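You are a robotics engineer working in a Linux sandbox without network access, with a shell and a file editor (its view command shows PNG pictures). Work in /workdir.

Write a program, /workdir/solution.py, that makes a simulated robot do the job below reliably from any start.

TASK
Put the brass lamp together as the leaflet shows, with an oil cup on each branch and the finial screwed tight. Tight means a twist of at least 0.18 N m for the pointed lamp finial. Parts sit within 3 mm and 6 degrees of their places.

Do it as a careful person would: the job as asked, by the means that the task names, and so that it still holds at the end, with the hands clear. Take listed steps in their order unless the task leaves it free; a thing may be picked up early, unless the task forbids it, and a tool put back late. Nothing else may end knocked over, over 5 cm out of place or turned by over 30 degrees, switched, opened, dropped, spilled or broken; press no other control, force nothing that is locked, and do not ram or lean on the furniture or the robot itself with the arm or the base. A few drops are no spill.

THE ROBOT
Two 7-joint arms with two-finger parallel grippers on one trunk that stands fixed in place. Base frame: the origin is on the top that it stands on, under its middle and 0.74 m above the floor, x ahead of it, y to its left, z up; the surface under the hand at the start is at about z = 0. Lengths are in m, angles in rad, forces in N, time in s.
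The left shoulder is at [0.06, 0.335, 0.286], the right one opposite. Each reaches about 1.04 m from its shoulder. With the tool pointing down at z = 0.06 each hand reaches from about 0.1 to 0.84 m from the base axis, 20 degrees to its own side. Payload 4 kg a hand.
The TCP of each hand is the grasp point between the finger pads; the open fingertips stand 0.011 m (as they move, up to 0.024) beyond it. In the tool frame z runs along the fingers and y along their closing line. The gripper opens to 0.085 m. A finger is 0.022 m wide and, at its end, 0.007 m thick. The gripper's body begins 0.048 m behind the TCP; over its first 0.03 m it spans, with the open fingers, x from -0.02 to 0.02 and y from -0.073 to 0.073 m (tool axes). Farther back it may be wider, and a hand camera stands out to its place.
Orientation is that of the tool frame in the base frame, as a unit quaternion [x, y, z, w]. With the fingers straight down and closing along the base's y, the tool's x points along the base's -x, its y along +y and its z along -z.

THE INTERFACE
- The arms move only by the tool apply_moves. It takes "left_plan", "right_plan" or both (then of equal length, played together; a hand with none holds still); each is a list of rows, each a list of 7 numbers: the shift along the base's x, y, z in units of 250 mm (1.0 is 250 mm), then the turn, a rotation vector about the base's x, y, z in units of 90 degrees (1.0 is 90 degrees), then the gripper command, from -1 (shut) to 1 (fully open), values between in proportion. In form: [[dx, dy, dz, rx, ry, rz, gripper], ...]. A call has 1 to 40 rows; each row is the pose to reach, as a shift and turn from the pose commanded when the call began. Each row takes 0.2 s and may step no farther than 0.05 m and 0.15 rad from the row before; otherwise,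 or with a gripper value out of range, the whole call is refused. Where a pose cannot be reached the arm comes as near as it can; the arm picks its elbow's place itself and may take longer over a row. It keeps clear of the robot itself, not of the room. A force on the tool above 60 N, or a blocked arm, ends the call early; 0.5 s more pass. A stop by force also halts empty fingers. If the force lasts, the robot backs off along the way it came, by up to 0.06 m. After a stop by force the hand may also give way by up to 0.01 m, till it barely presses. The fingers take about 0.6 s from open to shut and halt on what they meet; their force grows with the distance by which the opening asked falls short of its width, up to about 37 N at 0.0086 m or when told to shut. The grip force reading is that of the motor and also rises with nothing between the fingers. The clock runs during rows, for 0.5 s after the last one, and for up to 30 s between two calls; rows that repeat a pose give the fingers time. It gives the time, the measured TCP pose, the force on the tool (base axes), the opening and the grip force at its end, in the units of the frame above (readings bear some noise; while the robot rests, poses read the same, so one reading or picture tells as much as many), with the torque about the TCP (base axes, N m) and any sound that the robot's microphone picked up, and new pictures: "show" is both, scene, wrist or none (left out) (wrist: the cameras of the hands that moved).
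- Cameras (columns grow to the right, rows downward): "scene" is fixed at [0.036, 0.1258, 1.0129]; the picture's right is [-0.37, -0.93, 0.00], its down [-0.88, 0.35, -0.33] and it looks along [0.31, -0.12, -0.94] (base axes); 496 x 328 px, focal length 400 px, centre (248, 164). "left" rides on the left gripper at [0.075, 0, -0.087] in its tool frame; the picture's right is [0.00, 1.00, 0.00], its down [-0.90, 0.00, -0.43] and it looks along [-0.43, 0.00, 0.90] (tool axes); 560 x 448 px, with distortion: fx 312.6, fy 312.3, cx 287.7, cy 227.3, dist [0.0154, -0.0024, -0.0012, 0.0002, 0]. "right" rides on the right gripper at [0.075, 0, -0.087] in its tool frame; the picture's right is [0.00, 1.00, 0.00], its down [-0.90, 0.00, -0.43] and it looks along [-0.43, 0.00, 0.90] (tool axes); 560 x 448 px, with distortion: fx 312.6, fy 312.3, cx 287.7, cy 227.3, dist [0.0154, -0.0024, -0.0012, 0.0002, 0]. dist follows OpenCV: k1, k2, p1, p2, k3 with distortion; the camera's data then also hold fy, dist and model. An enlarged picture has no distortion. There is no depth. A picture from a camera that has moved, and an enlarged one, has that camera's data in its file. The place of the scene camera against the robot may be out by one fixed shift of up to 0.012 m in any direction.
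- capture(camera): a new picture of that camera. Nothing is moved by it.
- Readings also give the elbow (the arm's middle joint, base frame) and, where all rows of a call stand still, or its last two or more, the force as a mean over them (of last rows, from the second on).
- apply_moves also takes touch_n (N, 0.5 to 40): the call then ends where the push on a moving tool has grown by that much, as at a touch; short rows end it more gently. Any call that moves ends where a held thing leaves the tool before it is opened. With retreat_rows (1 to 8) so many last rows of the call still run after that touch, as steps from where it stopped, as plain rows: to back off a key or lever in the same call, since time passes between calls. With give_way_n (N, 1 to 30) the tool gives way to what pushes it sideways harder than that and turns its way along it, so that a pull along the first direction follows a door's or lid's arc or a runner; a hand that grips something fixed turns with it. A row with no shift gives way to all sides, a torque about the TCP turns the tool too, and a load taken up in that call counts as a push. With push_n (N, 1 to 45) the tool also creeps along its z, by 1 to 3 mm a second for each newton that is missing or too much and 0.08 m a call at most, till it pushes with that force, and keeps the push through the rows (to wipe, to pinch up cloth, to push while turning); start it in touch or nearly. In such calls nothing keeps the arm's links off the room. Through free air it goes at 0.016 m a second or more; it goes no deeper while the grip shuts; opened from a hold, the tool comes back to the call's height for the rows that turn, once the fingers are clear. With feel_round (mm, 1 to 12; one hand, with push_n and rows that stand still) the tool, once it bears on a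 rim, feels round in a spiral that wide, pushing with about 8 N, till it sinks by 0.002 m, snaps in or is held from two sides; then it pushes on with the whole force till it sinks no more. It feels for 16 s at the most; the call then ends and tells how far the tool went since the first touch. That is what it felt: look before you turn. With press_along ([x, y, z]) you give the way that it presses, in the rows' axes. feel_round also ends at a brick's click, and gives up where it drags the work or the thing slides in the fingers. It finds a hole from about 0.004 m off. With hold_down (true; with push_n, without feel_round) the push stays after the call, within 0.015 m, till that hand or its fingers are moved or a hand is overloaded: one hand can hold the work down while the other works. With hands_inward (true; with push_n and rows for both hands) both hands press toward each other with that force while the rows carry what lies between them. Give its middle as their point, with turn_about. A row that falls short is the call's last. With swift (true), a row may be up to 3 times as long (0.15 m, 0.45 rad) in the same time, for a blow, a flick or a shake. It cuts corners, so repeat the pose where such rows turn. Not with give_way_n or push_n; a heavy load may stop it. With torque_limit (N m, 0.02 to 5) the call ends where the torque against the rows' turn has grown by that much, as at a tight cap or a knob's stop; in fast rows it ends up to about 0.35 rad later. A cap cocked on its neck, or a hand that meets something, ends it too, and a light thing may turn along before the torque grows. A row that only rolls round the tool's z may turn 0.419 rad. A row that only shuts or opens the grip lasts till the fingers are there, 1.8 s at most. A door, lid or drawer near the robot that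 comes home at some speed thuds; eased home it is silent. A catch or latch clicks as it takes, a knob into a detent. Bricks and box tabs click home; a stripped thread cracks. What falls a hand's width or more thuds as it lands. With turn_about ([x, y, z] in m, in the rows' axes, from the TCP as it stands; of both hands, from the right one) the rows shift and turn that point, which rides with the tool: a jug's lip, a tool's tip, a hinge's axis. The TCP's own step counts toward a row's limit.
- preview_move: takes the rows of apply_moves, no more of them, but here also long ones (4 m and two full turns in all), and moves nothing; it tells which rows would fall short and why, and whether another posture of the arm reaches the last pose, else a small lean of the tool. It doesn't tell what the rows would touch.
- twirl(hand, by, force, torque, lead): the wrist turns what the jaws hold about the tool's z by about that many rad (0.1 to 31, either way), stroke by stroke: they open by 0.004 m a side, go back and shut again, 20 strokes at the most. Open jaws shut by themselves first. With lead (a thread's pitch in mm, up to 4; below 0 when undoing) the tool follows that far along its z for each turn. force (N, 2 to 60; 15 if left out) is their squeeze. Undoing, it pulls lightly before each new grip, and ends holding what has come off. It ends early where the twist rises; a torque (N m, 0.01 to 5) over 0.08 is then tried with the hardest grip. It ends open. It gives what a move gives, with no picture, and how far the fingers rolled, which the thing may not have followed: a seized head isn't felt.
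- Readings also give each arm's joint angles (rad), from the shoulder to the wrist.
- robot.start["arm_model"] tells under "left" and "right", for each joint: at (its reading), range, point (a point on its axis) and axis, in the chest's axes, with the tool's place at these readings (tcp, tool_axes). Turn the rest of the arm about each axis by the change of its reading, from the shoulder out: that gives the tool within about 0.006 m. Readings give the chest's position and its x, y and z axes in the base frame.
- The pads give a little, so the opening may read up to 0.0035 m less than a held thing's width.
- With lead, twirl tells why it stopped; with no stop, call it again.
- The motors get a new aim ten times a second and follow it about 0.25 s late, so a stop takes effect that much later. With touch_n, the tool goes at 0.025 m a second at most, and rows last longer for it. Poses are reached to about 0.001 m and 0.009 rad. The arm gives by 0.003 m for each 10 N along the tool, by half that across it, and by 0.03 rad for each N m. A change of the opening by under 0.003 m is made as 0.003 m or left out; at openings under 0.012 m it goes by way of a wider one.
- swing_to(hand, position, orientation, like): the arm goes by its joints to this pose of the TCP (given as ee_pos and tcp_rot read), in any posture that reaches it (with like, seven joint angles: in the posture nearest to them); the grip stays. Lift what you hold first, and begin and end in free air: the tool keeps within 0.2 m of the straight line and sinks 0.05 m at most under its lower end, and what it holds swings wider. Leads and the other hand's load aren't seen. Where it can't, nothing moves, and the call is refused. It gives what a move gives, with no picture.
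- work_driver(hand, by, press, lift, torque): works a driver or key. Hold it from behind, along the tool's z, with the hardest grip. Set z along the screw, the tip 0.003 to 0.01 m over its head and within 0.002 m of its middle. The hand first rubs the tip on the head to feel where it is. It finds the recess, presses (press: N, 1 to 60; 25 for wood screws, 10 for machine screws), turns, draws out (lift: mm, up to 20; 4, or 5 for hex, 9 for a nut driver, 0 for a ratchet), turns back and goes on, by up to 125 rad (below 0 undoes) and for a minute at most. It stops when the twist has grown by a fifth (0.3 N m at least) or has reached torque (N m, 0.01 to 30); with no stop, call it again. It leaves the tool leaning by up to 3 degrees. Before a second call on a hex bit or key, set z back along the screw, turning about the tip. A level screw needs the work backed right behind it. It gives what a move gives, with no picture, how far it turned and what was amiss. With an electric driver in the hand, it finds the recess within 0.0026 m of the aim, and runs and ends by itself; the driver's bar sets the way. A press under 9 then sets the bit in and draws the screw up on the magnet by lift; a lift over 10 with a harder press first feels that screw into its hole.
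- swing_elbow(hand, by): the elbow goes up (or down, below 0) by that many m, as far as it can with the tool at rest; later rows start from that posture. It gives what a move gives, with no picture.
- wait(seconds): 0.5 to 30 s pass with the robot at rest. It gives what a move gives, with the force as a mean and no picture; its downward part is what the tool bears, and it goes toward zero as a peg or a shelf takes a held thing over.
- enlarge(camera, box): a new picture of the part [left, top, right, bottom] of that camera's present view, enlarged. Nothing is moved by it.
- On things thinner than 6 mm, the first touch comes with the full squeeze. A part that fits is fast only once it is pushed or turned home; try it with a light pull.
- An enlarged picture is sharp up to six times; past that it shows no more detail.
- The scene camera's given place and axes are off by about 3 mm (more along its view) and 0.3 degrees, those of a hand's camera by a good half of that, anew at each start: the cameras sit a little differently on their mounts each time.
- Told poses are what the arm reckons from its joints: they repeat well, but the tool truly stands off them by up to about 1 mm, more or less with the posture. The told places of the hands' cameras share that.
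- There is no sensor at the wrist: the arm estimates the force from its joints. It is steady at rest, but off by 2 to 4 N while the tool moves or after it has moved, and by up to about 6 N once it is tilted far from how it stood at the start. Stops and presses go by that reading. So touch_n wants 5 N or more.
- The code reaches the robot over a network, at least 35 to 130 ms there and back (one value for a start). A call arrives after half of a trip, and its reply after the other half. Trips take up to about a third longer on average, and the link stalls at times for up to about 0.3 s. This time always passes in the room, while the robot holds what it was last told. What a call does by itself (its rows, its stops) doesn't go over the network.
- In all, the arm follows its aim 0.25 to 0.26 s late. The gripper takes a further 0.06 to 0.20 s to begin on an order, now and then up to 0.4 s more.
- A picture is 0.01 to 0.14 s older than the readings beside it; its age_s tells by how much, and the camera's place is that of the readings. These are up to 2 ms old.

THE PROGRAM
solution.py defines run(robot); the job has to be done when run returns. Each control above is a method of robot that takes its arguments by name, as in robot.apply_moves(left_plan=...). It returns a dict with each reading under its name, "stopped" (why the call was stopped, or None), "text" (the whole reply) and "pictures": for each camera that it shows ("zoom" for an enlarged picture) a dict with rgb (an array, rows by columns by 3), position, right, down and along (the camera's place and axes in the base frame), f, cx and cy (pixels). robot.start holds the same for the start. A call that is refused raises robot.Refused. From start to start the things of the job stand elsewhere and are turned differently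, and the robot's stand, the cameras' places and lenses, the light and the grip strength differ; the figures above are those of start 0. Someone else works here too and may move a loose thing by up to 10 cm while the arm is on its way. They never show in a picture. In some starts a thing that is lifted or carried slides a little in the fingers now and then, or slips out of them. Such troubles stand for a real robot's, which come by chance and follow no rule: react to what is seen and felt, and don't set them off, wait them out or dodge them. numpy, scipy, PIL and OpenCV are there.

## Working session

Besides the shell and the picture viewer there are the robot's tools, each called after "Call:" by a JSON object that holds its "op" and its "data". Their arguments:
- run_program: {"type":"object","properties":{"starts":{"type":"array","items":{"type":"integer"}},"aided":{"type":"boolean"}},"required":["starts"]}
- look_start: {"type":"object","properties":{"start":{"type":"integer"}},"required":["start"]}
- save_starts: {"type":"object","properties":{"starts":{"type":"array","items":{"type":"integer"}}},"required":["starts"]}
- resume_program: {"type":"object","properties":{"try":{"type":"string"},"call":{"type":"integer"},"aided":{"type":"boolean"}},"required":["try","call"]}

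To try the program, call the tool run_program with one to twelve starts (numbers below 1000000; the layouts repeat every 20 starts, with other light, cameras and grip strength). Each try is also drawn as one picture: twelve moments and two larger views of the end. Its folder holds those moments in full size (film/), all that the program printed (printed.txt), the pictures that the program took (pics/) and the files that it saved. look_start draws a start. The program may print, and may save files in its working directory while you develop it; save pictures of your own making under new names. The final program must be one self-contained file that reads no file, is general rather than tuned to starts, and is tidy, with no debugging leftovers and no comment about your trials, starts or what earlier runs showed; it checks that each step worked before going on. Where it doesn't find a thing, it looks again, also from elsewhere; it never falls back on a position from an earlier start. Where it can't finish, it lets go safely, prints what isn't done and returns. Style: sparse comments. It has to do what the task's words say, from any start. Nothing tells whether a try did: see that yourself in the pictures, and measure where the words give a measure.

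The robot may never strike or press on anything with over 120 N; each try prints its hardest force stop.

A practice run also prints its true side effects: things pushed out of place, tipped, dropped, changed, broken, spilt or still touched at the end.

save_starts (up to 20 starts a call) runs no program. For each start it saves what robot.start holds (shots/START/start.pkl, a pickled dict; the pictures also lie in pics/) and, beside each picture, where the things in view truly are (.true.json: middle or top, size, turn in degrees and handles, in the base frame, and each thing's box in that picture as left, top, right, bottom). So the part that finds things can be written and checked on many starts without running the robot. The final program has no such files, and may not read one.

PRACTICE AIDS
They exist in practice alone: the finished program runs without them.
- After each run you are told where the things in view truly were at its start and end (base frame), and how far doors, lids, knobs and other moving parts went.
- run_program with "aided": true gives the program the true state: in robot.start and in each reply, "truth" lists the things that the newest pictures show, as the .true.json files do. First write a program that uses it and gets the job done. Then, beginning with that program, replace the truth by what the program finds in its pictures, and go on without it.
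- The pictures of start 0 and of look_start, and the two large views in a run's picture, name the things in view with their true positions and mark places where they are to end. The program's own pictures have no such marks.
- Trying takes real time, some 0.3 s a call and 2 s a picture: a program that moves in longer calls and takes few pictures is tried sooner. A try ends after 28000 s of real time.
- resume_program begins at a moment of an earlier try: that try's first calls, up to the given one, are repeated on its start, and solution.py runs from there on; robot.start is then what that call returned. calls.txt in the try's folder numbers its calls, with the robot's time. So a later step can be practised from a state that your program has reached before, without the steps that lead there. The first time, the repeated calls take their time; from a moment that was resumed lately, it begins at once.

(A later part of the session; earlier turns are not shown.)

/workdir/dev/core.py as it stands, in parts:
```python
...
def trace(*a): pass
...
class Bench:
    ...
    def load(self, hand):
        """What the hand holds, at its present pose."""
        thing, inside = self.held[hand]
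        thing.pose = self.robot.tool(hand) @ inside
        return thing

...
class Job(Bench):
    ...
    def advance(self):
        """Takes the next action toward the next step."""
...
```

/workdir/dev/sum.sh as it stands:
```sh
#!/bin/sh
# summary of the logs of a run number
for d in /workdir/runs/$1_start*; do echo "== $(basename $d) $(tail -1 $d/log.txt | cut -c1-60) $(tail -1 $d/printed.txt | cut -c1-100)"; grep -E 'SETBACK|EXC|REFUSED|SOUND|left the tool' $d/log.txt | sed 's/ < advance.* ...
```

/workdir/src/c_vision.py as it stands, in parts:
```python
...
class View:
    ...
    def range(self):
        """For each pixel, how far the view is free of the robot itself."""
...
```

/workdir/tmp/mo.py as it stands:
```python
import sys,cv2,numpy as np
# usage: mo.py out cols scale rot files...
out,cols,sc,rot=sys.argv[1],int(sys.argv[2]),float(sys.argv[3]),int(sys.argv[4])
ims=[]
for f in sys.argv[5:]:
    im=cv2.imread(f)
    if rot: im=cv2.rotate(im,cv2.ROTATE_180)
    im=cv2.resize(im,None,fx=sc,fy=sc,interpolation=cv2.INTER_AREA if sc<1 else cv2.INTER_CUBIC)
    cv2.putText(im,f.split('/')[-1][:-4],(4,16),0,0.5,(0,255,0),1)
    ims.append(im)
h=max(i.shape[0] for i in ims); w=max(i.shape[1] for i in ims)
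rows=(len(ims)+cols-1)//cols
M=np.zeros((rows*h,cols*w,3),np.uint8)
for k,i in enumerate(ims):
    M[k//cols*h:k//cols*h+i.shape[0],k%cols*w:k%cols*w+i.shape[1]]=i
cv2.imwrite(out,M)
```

Call:
{"op": "run_program", "data": {"starts": [3,4,5,6,7,8]}}

```text
start 3: the program ran to its end; ended at 2720 s after 2056 calls; force stops 0; side effects: none; picture: runs/021_start3/film.png
truly, at the start (base frame, m): lamp foot middle [0.381, 0.025, 0.097], turned -178.0 degrees; thick lamp stem middle [0.183, -0.114, 0.028], turned 75.0 degrees; five-slot lamp hub middle [0.14, -0.247, 0.01], turned 1.0 degrees; slim lamp stem middle [0.13, -0.176, 0.025], turned 168.0 degrees; wide oil bowl middle [0.248, -0.312, 0.014], turned -90.0 degrees; lamp branch middle [0.411, 0.444, 0.019], turned -121.0 degrees; small oil cup middle [0.333, -0.192, 0.018], turned -90.0 degrees; lamp branch middle [0.255, 0.364, 0.013], turned -162.0 degrees; small oil cup middle [0.265, -0.119, 0.018], turned -73.0 degrees; lamp branch middle [0.307, 0.339, 0.035], turned 175.0 degrees; small oil cup middle [0.333, -0.332, 0.018], turned -90.0 degrees; lamp branch middle [0.291, 0.207, 0.018], turned -83.0 degrees; small oil cup middle [0.395, -0.207, 0.018], turned -75.0 degrees; lamp branch middle [0.4, 0.261, 0.014], turned -151.0 degrees; small oil cup middle [0.406, -0.325, 0.018], turned -172.0 degrees; pointed lamp finial middle [0.418, -0.122, 0.031], turned -90.0 degrees
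truly, at the end (base frame, m): lamp foot middle [0.381, 0.025, 0.097], turned -178.0 degrees; thick lamp stem middle [0.381, 0.025, 0.064], turned 42.0 degrees; five-slot lamp hub middle [0.38, 0.024, 0.102], turned 17.0 degrees; slim lamp stem middle [0.13, -0.176, 0.025], turned 168.0 degrees; wide oil bowl middle [0.248, -0.312, 0.014], turned -90.0 degrees; lamp branch middle [0.336, 0.058, 0.113], turned 143.0 degrees; small oil cup middle [0.333, -0.192, 0.018], turned -90.0 degrees; lamp branch middle [0.436, 0.024, 0.113], turned -1.0 degrees; small oil cup middle [0.265, -0.119, 0.018], turned -73.0 degrees; lamp branch middle [0.328, 0.336, 0.027], turned 171.0 degrees; small oil cup middle [0.333, -0.332, 0.018], turned -90.0 degrees; lamp branch middle [0.397, -0.029, 0.113], turned -73.0 degrees; small oil cup middle [0.395, -0.207, 0.018], turned -75.0 degrees; lamp branch middle [0.398, 0.077, 0.113], turned 71.0 degrees; small oil cup middle [0.406, -0.325, 0.018], turned -172.0 degrees; pointed lamp finial middle [0.418, -0.122, 0.031], turned -90.0 degrees
Not done: branch not fitted, cup not fitted, cup not fitted, cup not fitted, cup not fitted, cup not fitted, slim stem not fitted, bowl not fitted, finial not fitted, finial not tight.

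start 4: the program ran to its end; ended at 1133 s after 872 calls; force stops 0; side effects: none; picture: runs/021_start4/film.png
truly, at the start (base frame, m): lamp foot middle [0.272, -0.129, 0.097], turned -99.0 degrees; thick lamp stem middle [0.232, -0.329, 0.032], turned 25.0 degrees; five-slot lamp hub middle [0.248, -0.412, 0.014], turned -90.0 degrees; slim lamp stem middle [0.354, -0.343, 0.029], turned -179.0 degrees; wide oil bowl middle [0.248, -0.512, 0.014], turned -90.0 degrees; lamp branch middle [0.423, 0.056, 0.026], turned -110.0 degrees; small oil cup middle [0.316, -0.454, 0.018], turned 12.0 degrees; lamp branch middle [0.253, 0.191, 0.021], turned -36.0 degrees; small oil cup middle [0.133, -0.416, 0.014], turned 36.0 degrees; lamp branch middle [0.353, 0.285, 0.009], turned -169.0 degrees; small oil cup middle [0.333, -0.532, 0.018], turned -90.0 degrees; lamp branch middle [0.307, 0.078, 0.035], turned -180.0 degrees; small oil cup middle [0.418, -0.412, 0.018], turned -90.0 degrees; lamp branch middle [0.199, 0.011, 0.009], turned 102.0 degrees; small oil cup middle [0.397, -0.474, 0.018], turned -122.0 degrees; pointed lamp finial middle [0.326, -0.231, 0.014], turned 83.0 degrees
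truly, at the end (base frame, m): lamp foot middle [0.272, -0.129, 0.097], turned -99.0 degrees; thick lamp stem middle [0.272, -0.129, 0.064], turned 25.0 degrees; five-slot lamp hub middle [0.272, -0.129, 0.102], turned -96.0 degrees; slim lamp stem middle [0.354, -0.343, 0.029], turned -179.0 degrees; wide oil bowl middle [0.248, -0.512, 0.014], turned -90.0 degrees; lamp branch middle [0.25, -0.18, 0.113], turned -114.0 degrees; small oil cup middle [0.316, -0.454, 0.018], turned 12.0 degrees; lamp branch middle [0.313, -0.167, 0.113], turned -42.0 degrees; small oil cup middle [0.133, -0.416, 0.014], turned 36.0 degrees; lamp branch middle [0.279, -0.352, 0.021], turned 180.0 degrees; small oil cup middle [0.333, -0.532, 0.018], turned -90.0 degrees; lamp branch middle [0.261, -0.075, 0.113], turned 102.0 degrees; small oil cup middle [0.418, -0.412, 0.018], turned -90.0 degrees; lamp branch middle [0.32, -0.102, 0.113], turned 30.0 degrees; small oil cup middle [0.397, -0.474, 0.018], turned -122.0 degrees; pointed lamp finial middle [0.326, -0.231, 0.014], turned 83.0 degrees
Not done: branch not fitted, cup not fitted, cup not fitted, cup not fitted, cup not fitted, cup not fitted, slim stem not fitted, bowl not fitted, finial not fitted, finial not tight.

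start 5: the program ran to its end; ended at 2660 s after 1957 calls; force stops 1, the hardest at 60 N; side effects: none; picture: runs/021_start5/film.png
truly, at the start (base frame, m): lamp foot middle [0.346, 0.052, 0.097], turned -5.0 degrees; thick lamp stem middle [0.107, -0.141, 0.028], turned 108.0 degrees; five-slot lamp hub middle [0.26, -0.211, 0.014], turned 170.0 degrees; slim lamp stem middle [0.118, -0.24, 0.025], turned -53.0 degrees; wide oil bowl middle [0.264, -0.316, 0.014], turned 11.0 degrees; lamp branch middle [0.218, 0.349, 0.025], turned -70.0 degrees; small oil cup middle [0.333, -0.192, 0.018], turned -90.0 degrees; lamp branch middle [0.204, 0.23, 0.012], turned 137.0 degrees; small oil cup middle [0.353, -0.279, 0.018], turned 89.0 degrees; lamp branch middle [0.294, 0.457, 0.018], turned 99.0 degrees; small oil cup middle [0.333, -0.332, 0.018], turned -90.0 degrees; lamp branch middle [0.3, 0.233, 0.013], turned -72.0 degrees; small oil cup middle [0.307, -0.101, 0.018], turned -111.0 degrees; lamp branch middle [0.413, 0.287, 0.018], turned 11.0 degrees; small oil cup middle [0.427, -0.062, 0.014], turned 23.0 degrees; pointed lamp finial middle [0.425, -0.268, 0.019], turned 92.0 degrees
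truly, at the end (base frame, m): lamp foot middle [0.346, 0.052, 0.097], turned -5.0 degrees; thick lamp stem middle [0.345, 0.052, 0.064], turned 124.0 degrees; five-slot lamp hub middle [0.346, 0.052, 0.102], turned 178.0 degrees; wide oil bowl middle [0.346, 0.052, 0.172], turned -5.0 degrees; lamp branch middle [0.294, 0.071, 0.113], turned 160.0 degrees; small oil cup middle [0.293, -0.016, 0.136], turned -67.0 degrees; lamp branch middle [0.348, 0.107, 0.113], turned 88.0 degrees; small oil cup middle [0.35, 0.138, 0.136], turned 88.0 degrees; lamp branch middle [0.312, 0.008, 0.113], turned -128.0 degrees; small oil cup middle [0.266, 0.081, 0.136], turned -66.0 degrees; lamp branch middle [0.377, 0.005, 0.113], turned -56.0 degrees; small oil cup middle [0.429, 0.075, 0.136], turned -81.0 degrees; lamp branch middle [0.4, 0.067, 0.113], turned 16.0 degrees; small oil cup middle [0.394, -0.02, 0.136], turned 26.0 degrees; pointed lamp finial middle [0.346, 0.052, 0.209], turned -85.0 degrees; yellow t-shirt middle [0.204, 0.817, 0.028], its own corners (two of the hem, then the upper outer ends) [[0.181, 0.766, 0.001], [0.126, 0.868, 0.002], [0.122, 0.861, 0.002], [0.251, 0.793, 0.001]], the middle of its top edge [0.262, 0.865, 0.005], 19% lying open
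The lamp is together and the finial is tight.

start 6: the program ran to its end; ended at 2272 s after 1728 calls; force stops 0; side effects: none; picture: runs/021_start6/film.png
truly, at the start (base frame, m): lamp foot middle [0.345, -0.028, 0.097], turned 77.0 degrees; thick lamp stem middle [0.146, -0.333, 0.028], turned 105.0 degrees; five-slot lamp hub middle [0.111, -0.215, 0.01], turned 109.0 degrees; slim lamp stem middle [0.368, -0.217, 0.029], turned 141.0 degrees; wide oil bowl middle [0.248, -0.412, 0.014], turned -90.0 degrees; lamp branch middle [0.423, 0.182, 0.016], turned -91.0 degrees; small oil cup middle [0.257, -0.309, 0.018], turned 5.0 degrees; lamp branch middle [0.371, 0.363, 0.027], turned 103.0 degrees; small oil cup middle [0.34, -0.335, 0.018], turned -11.0 degrees; lamp branch middle [0.225, 0.253, 0.018], turned 146.0 degrees; small oil cup middle [0.333, -0.432, 0.018], turned -90.0 degrees; lamp branch middle [0.216, 0.203, 0.019], turned 4.0 degrees; small oil cup middle [0.409, -0.268, 0.018], turned -5.0 degrees; lamp branch middle [0.394, 0.268, 0.017], turned 28.0 degrees; small oil cup middle [0.428, -0.414, 0.018], turned -73.0 degrees; pointed lamp finial middle [0.205, -0.157, 0.015], turned 105.0 degrees
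truly, at the end (base frame, m): lamp foot middle [0.345, -0.028, 0.097], turned 77.0 degrees; thick lamp stem middle [0.345, -0.028, 0.064], turned 121.0 degrees; five-slot lamp hub middle [0.345, -0.028, 0.102], turned 120.0 degrees; slim lamp stem middle [0.368, -0.217, 0.029], turned 141.0 degrees; wide oil bowl middle [0.248, -0.412, 0.014], turned -90.0 degrees; lamp branch middle [0.29, -0.022, 0.113], turned 174.0 degrees; small oil cup middle [0.257, -0.309, 0.018], turned 5.0 degrees; lamp branch middle [0.333, 0.026, 0.113], turned 102.0 degrees; small oil cup middle [0.34, -0.335, 0.018], turned -11.0 degrees; lamp branch middle [0.322, -0.079, 0.113], turned -114.0 degrees; small oil cup middle [0.333, -0.432, 0.018], turned -90.0 degrees; lamp branch middle [0.387, -0.065, 0.113], turned -42.0 degrees; small oil cup middle [0.409, -0.268, 0.018], turned -5.0 degrees; lamp branch middle [0.394, 0.268, 0.017], turned 28.0 degrees; small oil cup middle [0.428, -0.414, 0.018], turned -73.0 degrees; pointed lamp finial middle [0.205, -0.157, 0.015], turned 105.0 degrees
Not done: branch not fitted, cup not fitted, cup not fitted, cup not fitted, cup not fitted, cup not fitted, slim stem not fitted, bowl not fitted, finial not fitted, finial not tight.

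start 7: the program ran to its end; ended at 2512 s after 1849 calls; force stops 0; side effects: none; picture: runs/021_start7/film.png
truly, at the start (base frame, m): lamp foot middle [0.368, 0.091, 0.097], turned -98.0 degrees; thick lamp stem middle [0.132, -0.183, 0.028], turned 150.0 degrees; five-slot lamp hub middle [0.248, -0.212, 0.014], turned -90.0 degrees; slim lamp stem middle [0.319, -0.202, 0.029], turned 163.0 degrees; wide oil bowl middle [0.248, -0.312, 0.014], turned -90.0 degrees; lamp branch middle [0.264, 0.453, 0.014], turned -62.0 degrees; small oil cup middle [0.254, -0.126, 0.018], turned 64.0 degrees; lamp branch middle [0.307, 0.378, 0.035], turned 180.0 degrees; small oil cup middle [0.319, -0.254, 0.018], turned -80.0 degrees; lamp branch middle [0.203, 0.329, 0.012], turned 142.0 degrees; small oil cup middle [0.333, -0.332, 0.018], turned -90.0 degrees; lamp branch middle [0.262, 0.226, 0.021], turned 145.0 degrees; small oil cup middle [0.249, -0.061, 0.014], turned -97.0 degrees; lamp branch middle [0.377, 0.263, 0.021], turned 92.0 degrees; small oil cup middle [0.393, -0.183, 0.018], turned -71.0 degrees; pointed lamp finial middle [0.361, -0.048, 0.015], turned 49.0 degrees
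truly, at the end (base frame, m): lamp foot middle [0.368, 0.091, 0.097], turned -98.0 degrees; five-slot lamp hub middle [0.367, 0.091, 0.102], turned -97.0 degrees; wide oil bowl middle [0.368, 0.092, 0.172], turned -44.0 degrees; lamp branch middle [0.416, 0.118, 0.113], turned 29.0 degrees; small oil cup middle [0.35, 0.175, 0.136], turned 33.0 degrees; lamp branch middle [0.409, 0.053, 0.113], turned -43.0 degrees; small oil cup middle [0.282, 0.101, 0.136], turned -26.0 degrees; lamp branch middle [0.345, 0.04, 0.113], turned -115.0 degrees; small oil cup middle [0.332, 0.012, 0.136], turned -40.0 degrees; lamp branch middle [0.312, 0.098, 0.113], turned 173.0 degrees; small oil cup middle [0.443, 0.133, 0.136], turned -27.0 degrees; lamp branch middle [0.357, 0.146, 0.113], turned 101.0 degrees; small oil cup middle [0.431, 0.032, 0.136], turned -80.0 degrees; pointed lamp finial middle [0.368, 0.091, 0.209], turned -76.0 degrees
The lamp is together and the finial is tight.

start 8: the program ran to its end; ended at 604 s after 477 calls; force stops 0; side effects: none; picture: runs/021_start8/film.png
truly, at the start (base frame, m): lamp foot middle [0.374, 0.072, 0.097], turned 102.0 degrees; thick lamp stem middle [0.28, -0.139, 0.032], turned -84.0 degrees; five-slot lamp hub middle [0.236, -0.214, 0.014], turned -102.0 degrees; slim lamp stem middle [0.362, -0.126, 0.029], turned 139.0 degrees; wide oil bowl middle [0.248, -0.312, 0.014], turned -90.0 degrees; lamp branch middle [0.193, 0.197, 0.009], turned -39.0 degrees; small oil cup middle [0.361, -0.187, 0.018], turned 81.0 degrees; lamp branch middle [0.409, 0.47, 0.009], turned 135.0 degrees; small oil cup middle [0.129, -0.182, 0.014], turned -59.0 degrees; lamp branch middle [0.207, 0.352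, 0.018], turned 176.0 degrees; small oil cup middle [0.333, -0.332, 0.018], turned -90.0 degrees; lamp branch middle [0.302, 0.285, 0.035], turned 179.0 degrees; small oil cup middle [0.433, -0.232, 0.018], turned 57.0 degrees; lamp branch middle [0.216, 0.428, 0.027], turned 117.0 degrees; small oil cup middle [0.393, -0.31, 0.018], turned 179.0 degrees; pointed lamp finial middle [0.425, -0.149, 0.019], turned -62.0 degrees
truly, at the end (base frame, m): lamp foot middle [0.374, 0.072, 0.097], turned 102.0 degrees; thick lamp stem middle [0.374, 0.072, 0.064], turned -68.0 degrees; five-slot lamp hub middle [0.373, 0.072, 0.102], turned -120.0 degrees; slim lamp stem middle [0.362, -0.126, 0.029], turned 139.0 degrees; wide oil bowl middle [0.248, -0.312, 0.014], turned -90.0 degrees; lamp branch middle [0.193, 0.197, 0.009], turned -39.0 degrees; small oil cup middle [0.361, -0.187, 0.018], turned 81.0 degrees; lamp branch middle [0.408, 0.47, 0.009], turned 135.0 degrees; small oil cup middle [0.129, -0.182, 0.014], turned -59.0 degrees; lamp branch middle [0.207, 0.352, 0.018], turned 176.0 degrees; small oil cup middle [0.333, -0.332, 0.018], turned -90.0 degrees; lamp branch middle [0.332, 0.035, 0.113], turned -138.0 degrees; small oil cup middle [0.433, -0.232, 0.018], turned 57.0 degrees; lamp branch middle [0.217, 0.428, 0.027], turned 117.0 degrees; small oil cup middle [0.393, -0.31, 0.018], turned 179.0 degrees; pointed lamp finial middle [0.423, -0.15, 0.019], turned -105.0 degrees
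Not done: branch not fitted, branch not fitted, branch not fitted, branch not fitted, cup not fitted, cup not fitted, cup not fitted, cup not fitted, cup not fitted, slim stem not fitted, bowl not fitted, finial not fitted, finial not tight.
```

```bash
cd /workdir; dev/sum.sh 021
```

```text
== 021_start3 [2056 2720s 2022r] END cpu 405.6 Not done: branch not fitted, cup not fitted, cup not fitted, cup not fitted, cup not fitted, cup not
[316 388s 357r] STOP apply_moves stopped in row 4 (left hand): the held thing left the tool; the commanded pose is now the measured one
[317 389s 357r] SETBACK the left hand fell short of its goal (stopped in row 4 (left hand): the held thing left the tool; the commanded pose is now the measured one) go:7
[317 389s 357r] SETBACK the branch has slipped out of the left hand check_hold:1503
[570 735s 644r] SETBACK it is unclear what the right hand holds feel:1522 < place:1655 < deliver:1730
[748 977s 812r] SETBACK no branch can be taken plan_fetching:1430 < fetch:1554
[861 1110s 916r] SETBACK no branch can be taken plan_fetching:1430 < fetch:1554
[977 1263s 1017r] SETBACK no branch can be taken plan_fetching:1430 < fetch:1554
[1092 1416s 1120r] SETBACK no branch can be taken plan_fetching:1430 < fetch:1554
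[1214 1574s 1227r] SETBACK no branch can be taken plan_fetching:1430 < fetch:1554
[1334 1740s 1340r] SETBACK no branch can be taken plan_fetching:1430 < fetch:1554
[1450 1889s 1440r] SETBACK no branch can be taken plan_fetching:1430 < fetch:1554
[1562 2030s 1547r] SETBACK no branch can be taken plan_fetching:1430 < fetch:1554
[1682 2199s 1661r] SETBACK no branch can be taken plan_fetching:1430 < fetch:1554
[1808 2364s 1784r] SETBACK no branch can be taken plan_fetching:1430 < fetch:1554
[1934 2541s 1901r] SETBACK no branch can be taken plan_fetching:1430 < fetch:1554
[2053 2700s 2013r] SETBACK no branch can be taken plan_fetching:1430 < fetch:1554
== 021_start4 [872 1133s 955r] END cpu 176.8 Not done: branch not fitted, cup not fitted, cup not fitted, cup not fitted, cup not fitted, cup not
[260 301s 317r] SETBACK it is unclear what the right hand holds feel:1522 < place:1655 < deliver:1730
[552 657s 607r] SETBACK the right arm was stopped on its way (stopped (right hand): the arm was blocked (hand on something outside); the commanded pose is now the measure
[672 826s 746r] SETBACK it is unclear what the right hand holds feel:1522 < place:1655 < deliver:1730
[798 1006s 876r] SETBACK the left hand fell short of its goal (None) go:717 < close_in:1532 < fetch:1558
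[803 1012s 882r] SETBACK the left hand fell short of its goal (None) go:717 < close_in:1532 < fetch:1558
[812 1030s 892r] SETBACK the left hand fell short of its goal (None) go:717 < close_in:1532 < fetch:1558
[821 1048s 902r] SETBACK the left hand fell short of its goal (None) go:717 < close_in:1532 < fetch:1558
[826 1053s 906r] SETBACK the left hand fell short of its goal (None) go:717 < close_in:1532 < fetch:1558
[831 1059s 912r] SETBACK the left hand fell short of its goal (None) go:717 < close_in:1532 < fetch:1558
[840 1077s 922r] SETBACK the left hand fell short of its goal (None) go:717 < close_in:1532 < fetch:1558
[849 1095s 933r] SETBACK the left hand fell short of its goal (None) go:717 < close_in:1532 < fetch:1558
[858 1113s 942r] SETBACK the left hand fell short of its goal (None) go:717 < close_in:1532 < fetch:1558
[863 1119s 947r] SETBACK the left hand fell short of its goal (None) go:717 < close_in:1532 < fetch:1558
[868 1124s 951r] SETBACK the left hand fell short of its goal (None) go:717 < close_in:1532 < fetch:1558
== 021_start5 [1956 2660s 2095r] END cpu 325 The lamp is together and the finial is tight.
[232 281s 281r] STOP apply_moves stopped in row 3 (left hand): the held thing left the tool; the commanded pose is now the measured one
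[233 282s 281r] SETBACK the left hand fell short of its goal (stopped in row 3 (left hand): the held thing left the tool; the commanded pose is now the measured one) go:7
[233 282s 281r] SETBACK the branch has slipped out of the left hand check_hold:1503
[406 493s 430r] SETBACK it is unclear what the right hand holds feel:1522 < place:1655 < deliver:1730
[708 883s 741r] SETBACK the branch has slid in the fingers place:1647 < deliver:1730
[715 895s 749r] SETBACK the branch cannot be fitted with this grip deliver:1737
[880 1098s 895r] SETBACK it is unclear what the right hand holds feel:1522 < place:1655 < deliver:1730
[1034 1304s 1028r] STOP apply_moves stopped in row 4 (right hand): the held thing left the tool; the commanded pose is now the measured one
[1035 1304s 1029r] SETBACK the right hand fell short of its goal (stopped in row 4 (right hand): the held thing left the tool; the commanded pose is now the measured one)
[1035 1304s 1029r] SETBACK the branch has slipped out of the right hand check_hold:1503
[1185 1514s 1174r] REFUSED swing_to left it found no way there; nothing moved [ 0.56  0.21 -0.12  1.93  1.12 -0.2   0.04] [ 1.02  0.09 -0.1   1.71  0.39  0.12  0.09] [-0.
[1185 1514s 1174r] SETBACK swing_to was refused: it found no way there; nothing moved call:685 < swing:736 < travel:1224 < relay:1572 < deliver:1738
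[1190 1525s 1184r] SETBACK the part has slid in the fingers relay:1574 < deliver:1738
[1267 1638s 1267r] STOP swing_to stopped (left hand): the held thing left the tool; the commanded pose is now the measured one
[1267 1638s 1267r] SETBACK the left arm was stopped on its way (stopped (left hand): the held thing left the tool; the commanded pose is now the measured one) swing:739 <
[1267 1638s 1267r] SETBACK the branch has slipped out of the left hand check_hold:1503
[1475 1922s 1468r] SETBACK the right arm was stopped on its way (stopped (right hand): the arm was blocked (hand on something outside); the commanded pose is now the meas
[1504 1978s 1514r] SETBACK the left arm was stopped on its way (stopped (left hand): the force on the tool passed its limit at 60 N (the readings are from after the stop)
== 021_start6 [1728 2272s 1790r] END cpu 384.2 Not done: branch not fitted, cup not fitted, cup not fitted, cup not fitted, cup not fitted, cup not
[448 572s 526r] SETBACK no branch can be taken plan_fetching:1430 < fetch:1554
[564 716s 646r] SETBACK no branch can be taken plan_fetching:1430 < fetch:1554
[678 870s 768r] SETBACK no branch can be taken plan_fetching:1430 < fetch:1554
[794 1022s 883r] SETBACK no branch can be taken plan_fetching:1430 < fetch:1554
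[912 1171s 998r] SETBACK no branch can be taken plan_fetching:1430 < fetch:1554
[1024 1321s 1100r] SETBACK no branch can be taken plan_fetching:1430 < fetch:1554
[1138 1467s 1201r] SETBACK no branch can be taken plan_fetching:1430 < fetch:1554
[1252 1620s 1316r] SETBACK no branch can be taken plan_fetching:1430 < fetch:1554
[1373 1790s 1432r] SETBACK no branch can be taken plan_fetching:1430 < fetch:1554
[1492 1947s 1550r] SETBACK no branch can be taken plan_fetching:1430 < fetch:1554
[1611 2104s 1664r] SETBACK no branch can be taken plan_fetching:1430 < fetch:1554
[1725 2253s 1783r] SETBACK no branch can be taken plan_fetching:1430 < fetch:1554
== 021_start7 [1848 2512s 1990r] END cpu 314 The lamp is together and the finial is tight.
[244 288s 296r] SETBACK it is unclear what the right hand holds feel:1522 < place:1655 < deliver:1730
[430 516s 465r] SETBACK it is unclear what the right hand holds feel:1522 < place:1655 < deliver:1730
[687 849s 712r] SETBACK the fingers met something on their way to the branch close_in:1543 < fetch:1558
[754 944s 786r] SETBACK it is unclear what the right hand holds feel:1522 < place:1655 < deliver:1730
[950 1202s 962r] SETBACK the fingers met something on their way to the branch close_in:1543 < fetch:1558
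[962 1217s 974r] STOP apply_moves stopped in row 3 (left hand): the held thing left the tool; the commanded pose is now the measured one
[965 1222s 976r] SETBACK the fingers missed the branch close_in:1549 < fetch:1558
[1110 1416s 1111r] REFUSED swing_to left it found no way there; nothing moved [-0.76  0.37  0.23  2.12  1.5  -0.27  1.02] [-0.82  0.47  0.05  1.87  0.74  0.45  1.53] [-0.
[1110 1416s 1111r] SETBACK swing_to was refused: it found no way there; nothing moved call:685 < swing:736 < travel:1224 < relay:1572 < deliver:1738
[1156 1474s 1163r] SETBACK it is unclear what the right hand holds feel:1522 < place:1655 < deliver:1730
[1365 1757s 1360r] SETBACK the right arm was stopped on its way (stopped (right hand): the arm was blocked (hand on something outside); the commanded pose is now the meas
== 021_start8 [465 604s 535r] END cpu 123.8 Not done: branch not fitted, branch not fitted, branch not fitted, branch not fitted, cup not fitted
[257 302s 294r] SETBACK it is unclear what the right hand holds feel:1522 < place:1655 < deliver:1730
[451 544s 465r] REFUSED swing_to right it found no way there; nothing moved [ 0.63  0.75 -0.25  0.98  0.36  1.47 -1.58] [ 1.27  0.97 -0.47  0.83  0.59  1.43 -1.71] [-0.7 
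[451 544s 465r] SETBACK swing_to was refused: it found no way there; nothing moved call:685 < swing:736 < travel:1224 < close_in:1530 < fetch:1558
[452 551s 476r] REFUSED swing_to right it found no way there; nothing moved [ 0.63  0.75 -0.25  0.98  0.36  1.47 -1.58] [ 1.27  0.97 -0.47  0.83  0.59  1.43 -1.71] [-0.7 
[452 551s 476r] SETBACK swing_to was refused: it found no way there; nothing moved call:685 < swing:736 < travel:1224 < close_in:1530 < fetch:1558
[453 557s 485r] REFUSED swing_to right it found no way there; nothing moved [ 0.63  0.75 -0.25  0.98  0.36  1.47 -1.58] [ 1.27  0.97 -0.47  0.83  0.59  1.43 -1.71] [-0.7 
[453 557s 485r] SETBACK swing_to was refused: it found no way there; nothing moved call:685 < swing:736 < travel:1224 < close_in:1530 < fetch:1558
[454 562s 492r] REFUSED swing_to right it found no way there; nothing moved [ 0.63  0.75 -0.25  0.98  0.36  1.47 -1.58] [ 1.27  0.97 -0.47  0.83  0.59  1.43 -1.71] [-0.7 
[454 562s 492r] SETBACK swing_to was refused: it found no way there; nothing moved call:685 < swing:736 < travel:1224 < close_in:1530 < fetch:1558
[455 567s 498r] REFUSED swing_to right it found no way there; nothing moved [ 0.63  0.75 -0.25  0.98  0.36  1.47 -1.58] [ 1.27  0.97 -0.47  0.83  0.59  1.43 -1.71] [-0.7 
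[455 567s 498r] SETBACK swing_to was refused: it found no way there; nothing moved call:685 < swing:736 < travel:1224 < close_in:1530 < fetch:1558
[456 571s 502r] REFUSED swing_to right it found no way there; nothing moved [ 0.63  0.75 -0.25  0.98  0.36  1.47 -1.58] [ 1.27  0.97 -0.47  0.83  0.59  1.43 -1.71] [-0.7 
[456 571s 502r] SETBACK swing_to was refused: it found no way there; nothing moved call:685 < swing:736 < travel:1224 < close_in:1530 < fetch:1558
[457 575s 507r] REFUSED swing_to right it found no way there; nothing moved [ 0.63  0.75 -0.25  0.98  0.36  1.47 -1.58] [ 1.27  0.97 -0.47  0.83  0.59  1.43 -1.71] [-0.7 
[457 575s 507r] SETBACK swing_to was refused: it found no way there; nothing moved call:685 < swing:736 < travel:1224 < close_in:1530 < fetch:1558
[458 580s 512r] REFUSED swing_to right it found no way there; nothing moved [ 0.63  0.75 -0.25  0.98  0.36  1.47 -1.58] [ 1.27  0.97 -0.47  0.83  0.59  1.43 -1.71] [-0.7 
[458 580s 512r] SETBACK swing_to was refused: it found no way there; nothing moved call:685 < swing:736 < travel:1224 < close_in:1530 < fetch:1558
[459 584s 517r] REFUSED swing_to right it found no way there; nothing moved [ 0.63  0.75 -0.25  0.98  0.36  1.47 -1.58] [ 1.27  0.97 -0.47  0.83  0.59  1.43 -1.71] [-0.7 
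[459 584s 517r] SETBACK swing_to was refused: it found no way there; nothing moved call:685 < swing:736 < travel:1224 < close_in:1530 < fetch:1558
[460 588s 522r] REFUSED swing_to right it found no way there; nothing moved [ 0.63  0.75 -0.25  0.98  0.36  1.47 -1.58] [ 1.27  0.97 -0.47  0.83  0.59  1.43 -1.71] [-0.7 
[460 588s 522r] SETBACK swing_to was refused: it found no way there; nothing moved call:685 < swing:736 < travel:1224 < close_in:1530 < fetch:1558
[461 593s 527r] REFUSED swing_to right it found no way there; nothing moved [ 0.63  0.75 -0.25  0.98  0.36  1.47 -1.58] [ 1.27  0.97 -0.47  0.83  0.59  1.43 -1.71] [-0.7 
[461 593s 527r] SETBACK swing_to was refused: it found no way there; nothing moved call:685 < swing:736 < travel:1224 < close_in:1530 < fetch:1558
[462 598s 533r] REFUSED swing_to right it found no way there; nothing moved [ 0.63  0.75 -0.25  0.98  0.36  1.47 -1.58] [ 1.27  0.97 -0.47  0.83  0.59  1.43 -1.71] [-0.7 
[462 598s 533r] SETBACK swing_to was refused: it found no way there; nothing moved call:685 < swing:736 < travel:1224 < close_in:1530 < fetch:1558
```

```bash
cd /workdir; cat > dev/sum.sh <<'EOF'
#!/bin/sh
for d in /workdir/runs/$1_start*; do echo "== $(basename $d) $(tail -1 $d/log.txt | cut -c1-60) $(tail -1 $d/printed.txt | cut -c1-40)"; grep -E 'SETBACK|EXC|SOUND' $d/log.txt | sed -E 's/ < advance.*//; s/; the commanded pose[^)]*//; s/stopped (in row [0-9]+ )?\([a-z ]*\): //; s/ [0-9]+s [0-9]+r\] SETBACK/]/' | uniq -c -f1 | sed -E 's/^ +1 //; s/^ +/x/' | cut -c1-${2:-150}; done
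EOF
cat > dev/lg.sh <<'EOF'
#!/bin/sh
# lg.sh run start from to : log lines between calls
awk -v a=$3 -v b=$4 '{n=substr($1,2)+0; if(n>=a&&n<=b) print}' /workdir/runs/$1_start$2/log.txt | grep -v 'STATE\|force on the tool changed\| option \| clump ' | sed -E 's/ [0-9]+s [0-9]+r\]/]/; s/ +/ /g' | cut -c1-${5:-150}
EOF
cat > dev/tr.sh <<'EOF'
#!/bin/sh
awk -v a=$3 -v b=$4 '{if($1!="miss"){n=$1+0}; if(n>=a&&n<=b&&$1!="miss") print}' /workdir/runs/$1_start$2/trace.txt | sed -E 's/ +/ /g' | cut -c1-${5:-170}
EOF
chmod +x dev/*.sh
dev/lg.sh 021 8 205 257; dev/lg.sh 021 7 225 244;  python tmp/mo.py tmp/a.png 3 0.8 0 runs/021_start8/d/025[2-7]_feel.jpg runs/021_start7/d/0243_feel.jpg  runs/021_start4/d/0259_feel.jpg runs/021_start3/d/0569_feel.jpg runs/021_start5/d/0405_feel.jpg
```

```text
[205] feel hub 0.0577 0.8354 [-0.01 -0.007 -0.002 -0.011 0.006 0.017]
[206] locate foot 0.9218 [-0.154 -0.379 0.011 0.004 -0.007 0.041]
[209] down 2.039 [ 0.05 -0.05 -105.96] [-0.6 -0.9 -1.1]
[210] feel hub 0.0577 0.7425 [-0.001 -0.01 -0.024 -0.031 -0.126 0.005]
[210] held at [-0.081 -0.197 0.363 -0.184 0.01 0.251]
[219] lamp 0.7423 [-0.418 -0.452 -0.068 -0.051 0.072 -0.005]
[219] locate hub 0.8254 [-0.078 -0.97 0.041 -0.087 -0.022 -0.119]
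[219] placed hub 0.8254 [ 0.229 -0.601 0.109] 0.1016
[219] pick branch right 0.9078 0.0234 (0.0094 0.15 True) False 11.87 [0.302 0.285 0.036] 1.878 [ 1.26 0.8 -0. 1.08 0.21 1.22 -1.35]
[226] refit branch 0.7474 0.8491 [-0.09 0.32 1.03 -0.06 0.3 0.16]
[231] in [-0.386 0.252 0.041 0.156 -0.001 -0.37 ] [-2.3 0.6 0.6]
[232] grip 0.01 0.0094 30.5 [-2.4 0.5 1.1]
[235] feel branch 0.01 0.706 [ 0.06 0.27 -1.05 -1.22 -0.16 -0.06]
[235] place branch right 0.2699 0.024 10.22 [ 1.18 0.47 0. 1.38 0.17 1.36 -1.83]
[243] lamp 0.8528 [ 0.193 0.085 0.243 0.238 -0.062 -0.016]
[243] locate hub 0.883 [-0.047 -0.051 0.073 -0.179 0.022 0. ]
[245] feel branch 0.01 0.6973 [ 0.153 -0.025 -0.408 0.587 -0.287 0.366]
[248] feel branch 0.01 0.5947 [-0.12 -0.45 0.2 -2.69 0.13 -0.25]
[249] locate hub 0.8705 [-0.104 -0.058 -0.213 -0.191 0.006 0.021]
[254] down 3 [ -0.24 0.46 -22.1 ] [-1.6 1.3 3.9]
[256] feel branch 0.01 0.388 [ 0.03 -0.416 0.056 0.992 0.142 0.85 ]
[257] SETBACK it is unclear what the right hand holds feel:1522 < place:1655 < deliver:1730 < advance:1747 < advance:71 < assemble:1767
[257] rest branch False 1.927 [ 0.306 -0.137 0.024]
[231] lamp 0.8367 [-0.132 0.321 0.273 0.228 -0.035 0.012]
[231] locate hub 0.8557 [-0.015 0.032 0.026 -0.09 0.075 -0.01 ]
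[234] feel branch 0.01 0.6694 [-0.17 -0.15 0.11 1.17 -0.16 0.11]
[237] feel branch 0.01 0.5003 [-0.147 -0.072 0.306 -0.029 0.295 0.419]
[238] locate hub 0.8507 [ 0.239 0.083 -0.138 -0.111 0.049 0.021]
[241] down 2.963 [ 0.11 0.62 -22.14] [-2.1 0. 4.4]
[243] feel branch 0.01 0.3208 [-0.16 -0.05 0.19 -1.3 0.04 -0.11]
[244] SETBACK it is unclear what the right hand holds feel:1522 < place:1655 < deliver:1730 < advance:1747 < advance:71 < assemble:1767
[244] rest branch False 2.278 [0.21 0.087 0.02 ]
```

View /workdir/tmp/a.png

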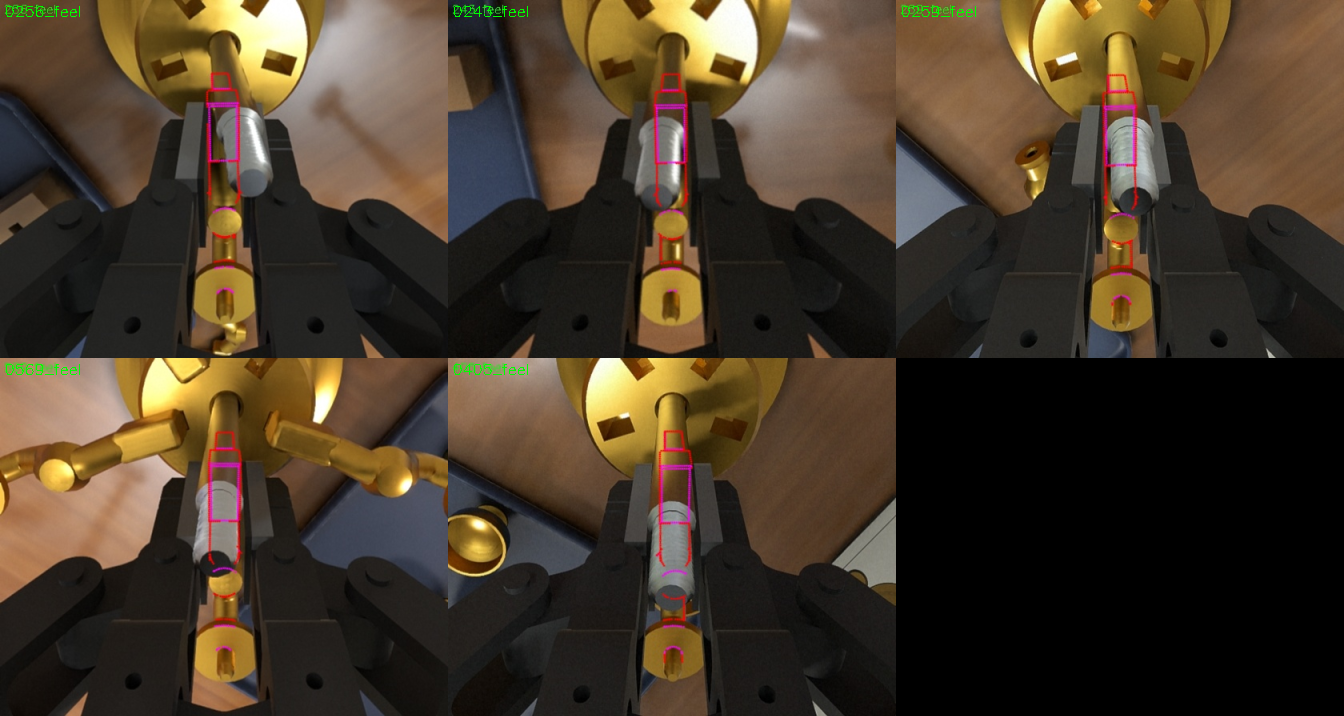

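```bash
cd /workdir; dev/lg.sh 021 4 535 553 260; dev/tr.sh 021 4 546 556; echo; dev/lg.sh 021 5 1462 1476 260; dev/tr.sh 021 5 1471 1478; echo;  dev/lg.sh 021 5 1495 1504 260;  dev/tr.sh 021 5 1499 1508; echo; dev/lg.sh 021 7 1358 1365 260; dev/tr.sh 021 7 1360 1368
```

```text
[538] refit branch 0.7985 0.8741 [-0.14 2.01 1.52 -0.57 0.17 0.13]
[540] in [ 0.324 0.684 0.263 -0.189 -0.064 -0.027] [ 0. -0.5 -0.4]
[541] grip 0.0059 0.006 41.7 [ 0. -0.4 -0.4]
[544] feel branch 0.0059 0.7206 [ 0.54 1.19 -0.79 -1.65 0.24 -0.47]
[544] relay left 0.02109 0.2617 [0.322 0.189 0.181] [-0.612 -0.354 -0.707] [-0.106 0.936 -0.337] [ 0.08 0.61 0. 1.79 -0.42 1.44 1.7 ] [ 0.35 0.55 -0. 2.29 1.45 -1.17 0.54]
[548] feel branch 0.0059 0.629 [-0.442 0.952 -0.391 0.002 0.517 0.294]
[552] STOP swing_to stopped (right hand): the arm was blocked (hand on something outside); the commanded pose is now the measured one
[552] SETBACK the right arm was stopped on its way (stopped (right hand): the arm was blocked (hand on something outside); the commanded pose is now the measured one) swing:739 < travel:1224 < close_in:1530 < relay:1575 < deliver:1738 < advance:1747 < advance:
546 apply_moves left 1.0s [0.323 0.189 0.181] [ 0.05 0.61 -0.03 1.79 -0.39 1.44 1.68] F [-0.2 -1.9 -1. ] gap 0.0059 {}
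549 apply_moves right 2.0s [ 0.4 -0.619 0.381] [-0.69 0.32 0.03 1.24 -0.01 1.59 1.76] F [ 0.6 -1.3 1.5] gap 0.0241 {}
550 swing_to right 2.6s [ 0.526 -0.692 0.394] [-0.56 0.33 -0.07 1.33 0.37 1.04 1.63] F [-1.2 1. 1.6] gap 0.0241 dq 0.01583
551 swing_to right 2.5s [ 0.696 -0.61 0.465] [-0.44 0.33 -0.19 1.44 0.74 0.49 1.5 ] F [-1.2 -1. 0.3] gap 0.0241 dq 0.02999
552 swing_to right 2.0s [ 0.735 -0.502 0.49 ] [-0.37 0.29 -0.28 1.53 1.04 0.36 1.38] F [-9.8 5.6 0.4] gap 0.0224 dq 0.3928
553 swing_to right 2.6s [ 0.548 -0.683 0.406] [-0.57 0.31 -0.17 1.38 0.52 0.97 1.74] F [0.5 0.5 0.2] gap 0.0248 dq 0.03469
554 swing_to right 2.5s [ 0.4 -0.62 0.38] [-0.71 0.32 0. 1.24 0. 1.58 2.1 ] F [-0.4 -0.9 -1.5] gap 0.0244 dq 0.01252
555 apply_moves right 1.0s [ 0.399 -0.62 0.38 ] [-0.71 0.32 0. 1.24 0. 1.58 2.1 ] F [0.5 0. 0.3] gap 0.0244 {}
556 swing_to left 3.9s [0.323 0.088 0.182] [ 0.26 0.64 -0.04 1.72 -0.53 1.4 1.53] F [-0.6 0.7 -1.9] gap 0.0059 dq 0.038

[1463] in [-0.379 -0.42 -0.078 -0.146 -0.051 0.262] [-1.4 -2.6 -0.2]
[1464] grip 0.0059 0.006 32.2 [-1.3 -2. 0.4]
[1467] feel branch 0.0059 0.7485 [-0.271 -0.732 -0.067 0.21 -0.07 0.325]
[1467] relay left 0.08422 0.5 [ 0.372 -0.197 0.145] [-0.354 -0.612 -0.707] [-0.569 0.743 -0.351] [ 0.68 0.82 0. 1.48 -0.99 0.98 -2.13] [-0.44 0.79 -0.28 1.49 2.59 -1.85 0.22]
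[1471] feel branch 0.0059 0.7504 [ 0.044 -0.401 -0.198 0.581 -0.201 0.308]
[1475] STOP swing_to stopped (right hand): the arm was blocked (hand on something outside); the commanded pose is now the measured one
[1475] SETBACK the right arm was stopped on its way (stopped (right hand): the arm was blocked (hand on something outside); the commanded pose is now the measured one) swing:739 < travel:1224 < close_in:1530 < relay:1575 < deliver:1738 < advance:1747 < advance
1472 apply_moves right 1.3s [ 0.401 -0.62 0.38 ] [-0.67 0.32 0.06 1.24 -0.02 1.58 -1.37] F [-0.1 0.8 0.2] gap 0.0239 {}
1473 swing_to right 2.7s [ 0.518 -0.804 0.393] [-0.65 0.42 -0.02 1.27 0.5 0.9 -1.03] F [-2.9 1.8 0.1] gap 0.0245 dq 0.02061
1474 swing_to right 2.8s [ 0.718 -0.776 0.452] [-0.59 0.52 -0.09 1.32 1. 0.21 -0.71] F [-4.3 4.1 -1.8] gap 0.0245 dq 0.02501
1475 swing_to right 1.8s [ 0.729 -0.765 0.446] [-0.55 0.52 -0.01 1.36 1.14 0.1 -0.54] F [-8.3 8.4 -1.8] gap 0.0256 dq 0.5801
1476 swing_to right 3.1s [ 0.522 -0.817 0.4 ] [-0.62 0.42 0.01 1.29 0.55 0.84 -1.13] F [-3.7 0.9 -0.6] gap 0.0236 dq 0.01842
1477 swing_to right 2.8s [ 0.4 -0.62 0.38] [-0.69 0.32 0.03 1.24 -0.01 1.58 -1.73] F [ 0.2 -0.1 0.8] gap 0.0236 dq 0.03
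1478 apply_moves right 1.0s [ 0.4 -0.62 0.38] [-0.69 0.32 0.03 1.24 -0.01 1.58 -1.73] F [-0.3 0.2 0.6] gap 0.0236 {}

[1499] in [ 0.386 -0.524 0.365 -0.176 -0.115 0.045] [ 2.3 -0.2 -1.9]
[1500] grip 0.0101 0.0094 33.7 [ 2. -0.1 -1.8]
[1504] STOP swing_to stopped (left hand): the force on the tool passed its limit at 60 N (the readings are from after the stop); the commanded pose is now the measured one
[1504] SETBACK the left arm was stopped on its way (stopped (left hand): the force on the tool passed its limit at 60 N (the readings are from after the stop); the commanded pose is now the measured one) swing:739 < travel:1224 < reach:1234 < park:1238 < relay
1499 apply_moves right 2.7s [ 0.318 -0.316 0.175] [-0.2 0.49 -0.02 1.89 -0.2 1.34 0.42] F [ 2.3 -0.2 -1.9] gap 0.0236 {'touch_n': 7}
1500 apply_moves right 1.4s [ 0.318 -0.316 0.175] [-0.2 0.49 -0.02 1.89 -0.2 1.34 0.42] F [ 2. -0.1 -1.8] gap 0.0101 {}
1501 apply_moves left 1.4s [ 0.367 -0.283 0.152] [ 0.81 0.89 -0. 1.86 0.92 -0.96 2.3 ] F [-1.3 -2.5 -2. ] gap 0.016 {}
1502 apply_moves left 1.5s [ 0.367 -0.217 0.177] [ 0.71 0.79 0.02 2.02 1. -1.04 2.32] F [-1.7 -2.8 -1.8] gap 0.016 {}
1503 swing_to left 3.4s [0.692 0.068 0.479] [ 0.44 0.25 0.12 1.78 0.54 -0.25 2.5 ] F [-1.7 -0.3 -1.7] gap 0.016 dq 0.07206
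1504 swing_to left 1.8s [0.722 0.217 0.452] [0.22 0.23 0.04 1.71 0.56 0.07 2.38] F [-2.6 -0.2 -0.1] gap 0.016 dq 0.2852
1505 swing_to left 3.0s [0.614 0.547 0.382] [-0.24 0.28 0.04 1.47 0.26 0.83 2.44] F [ 0.5 -0.2 0.5] gap 0.016 dq 0.02802
1506 swing_to left 3.0s [0.4 0.62 0.381] [-0.69 0.32 0.04 1.24 -0.01 1.59 2.46] F [0.1 0.8 0.3] gap 0.016 dq 0.035
1507 apply_moves left 0.9s [0.4 0.62 0.379] [-0.69 0.32 0.03 1.24 -0.01 1.58 2.46] F [ 0.6 0.4 -0.1] gap 0.016 {}
1508 swing_to right 2.4s [ 0.375 -0.186 0.206] [ 0.33 0.41 -0.01 1.73 -0.1 1.29 -0.08] F [-0.3 -1. -1.1] gap 0.0101 dq 0.0166

[1361] feel branch 0.01 0.7182 [-0.128 -0.172 -0.251 -0.441 -0.01 -0.028]
[1365] STOP swing_to stopped (right hand): the arm was blocked (hand on something outside); the commanded pose is now the measured one
[1365] SETBACK the right arm was stopped on its way (stopped (right hand): the arm was blocked (hand on something outside); the commanded pose is now the measured one) swing:739 < travel:1224 < close_in:1530 < relay:1575 < deliver:1738 < advance:1747 < advance
1360 apply_moves left 1.0s [ 0.359 -0.166 0.131] [ 0.67 0.99 0.01 1.13 -0.73 1.42 -2.49] F [0. 0.8 0.9] gap 0.01 {}
1362 apply_moves right 2.2s [ 0.4 -0.619 0.38 ] [-0.69 0.31 0.03 1.25 -0.01 1.58 0.37] F [0.4 0.7 0.4] gap 0.0236 {}
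1363 swing_to right 2.7s [ 0.51 -0.807 0.355] [-0.69 0.47 -0.05 1.28 0.48 0.92 0.34] F [-0.2 -1. -1. ] gap 0.0236 dq 0.02292
1364 swing_to right 2.7s [ 0.7 -0.81 0.363] [-0.71 0.62 -0.21 1.32 1.03 0.27 0.24] F [-2.2 -0.9 -1.8] gap 0.0236 dq 0.03816
1365 swing_to right 1.9s [ 0.723 -0.794 0.354] [-0.68 0.64 -0.12 1.38 1.2 0.07 0.26] F [-3.1 -0.8 -1.3] gap 0.0244 dq 0.4723
1366 swing_to right 3.0s [ 0.516 -0.835 0.363] [-0.69 0.48 -0.04 1.29 0.57 0.82 -0.01] F [-1.4 0.9 -0.2] gap 0.0236 dq 0.03379
1367 swing_to right 2.9s [ 0.4 -0.62 0.38] [-0.74 0.32 -0.04 1.24 0.02 1.58 -0.35] F [-0.6 -0.2 0.3] gap 0.0236 dq 0.044
1368 apply_moves right 1.0s [ 0.4 -0.62 0.38] [-0.74 0.32 -0.04 1.23 0.02 1.58 -0.35] F [ 0.1 -0.7 0.3] gap 0.0236 {}
```

```bash
cd /workdir; python - <<'EOF'
import json,glob,collections
D=collections.defaultdict(list)
for s in range(20):
    seen={}
    for f in glob.glob(f'shots/{s}/pics/*.true.json'):
        for t in json.load(open(f))['things']:
            if not any(k in t['name'] for k in ('lamp branch','cup','stem','hub','bowl','finial','foot')): seen[t['name']]=t
    for n,t in seen.items(): D[n].append((s,t.get('centre') or t.get('top'),t.get('size')))
import numpy as np
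for n,l in D.items():
    c=np.array([x[1] for x in l]); print(n,len(l),c.min(0),c.max(0),l[0][2],[x[0] for x in l] if len(l)<15 else '')
EOF
grep -ho '[a-z -]* middle \[[^]]*\]' runs/*/printed.txt 2>/dev/null | head -3; python tmp/mo.py tmp/a.png 4 0.7 0 shots/{1,3,4,5,7,8,9,11,12,14,16,18}/pics/000_scene.png
```

```text
lamp leaflet 2 [ 0.54  -0.323  0.133] [ 0.611 -0.086  0.133] [0.42, 0.193, 0.265] [1, 13]
brass parts tray 1 [ 0.283 -0.472  0.007] [ 0.283 -0.472  0.007] [0.29, 0.26, 0.014] [13]
branch tray 1 [0.259 0.077 0.017] [0.259 0.077 0.017] [0.27, 0.21, 0.034] [13]
```

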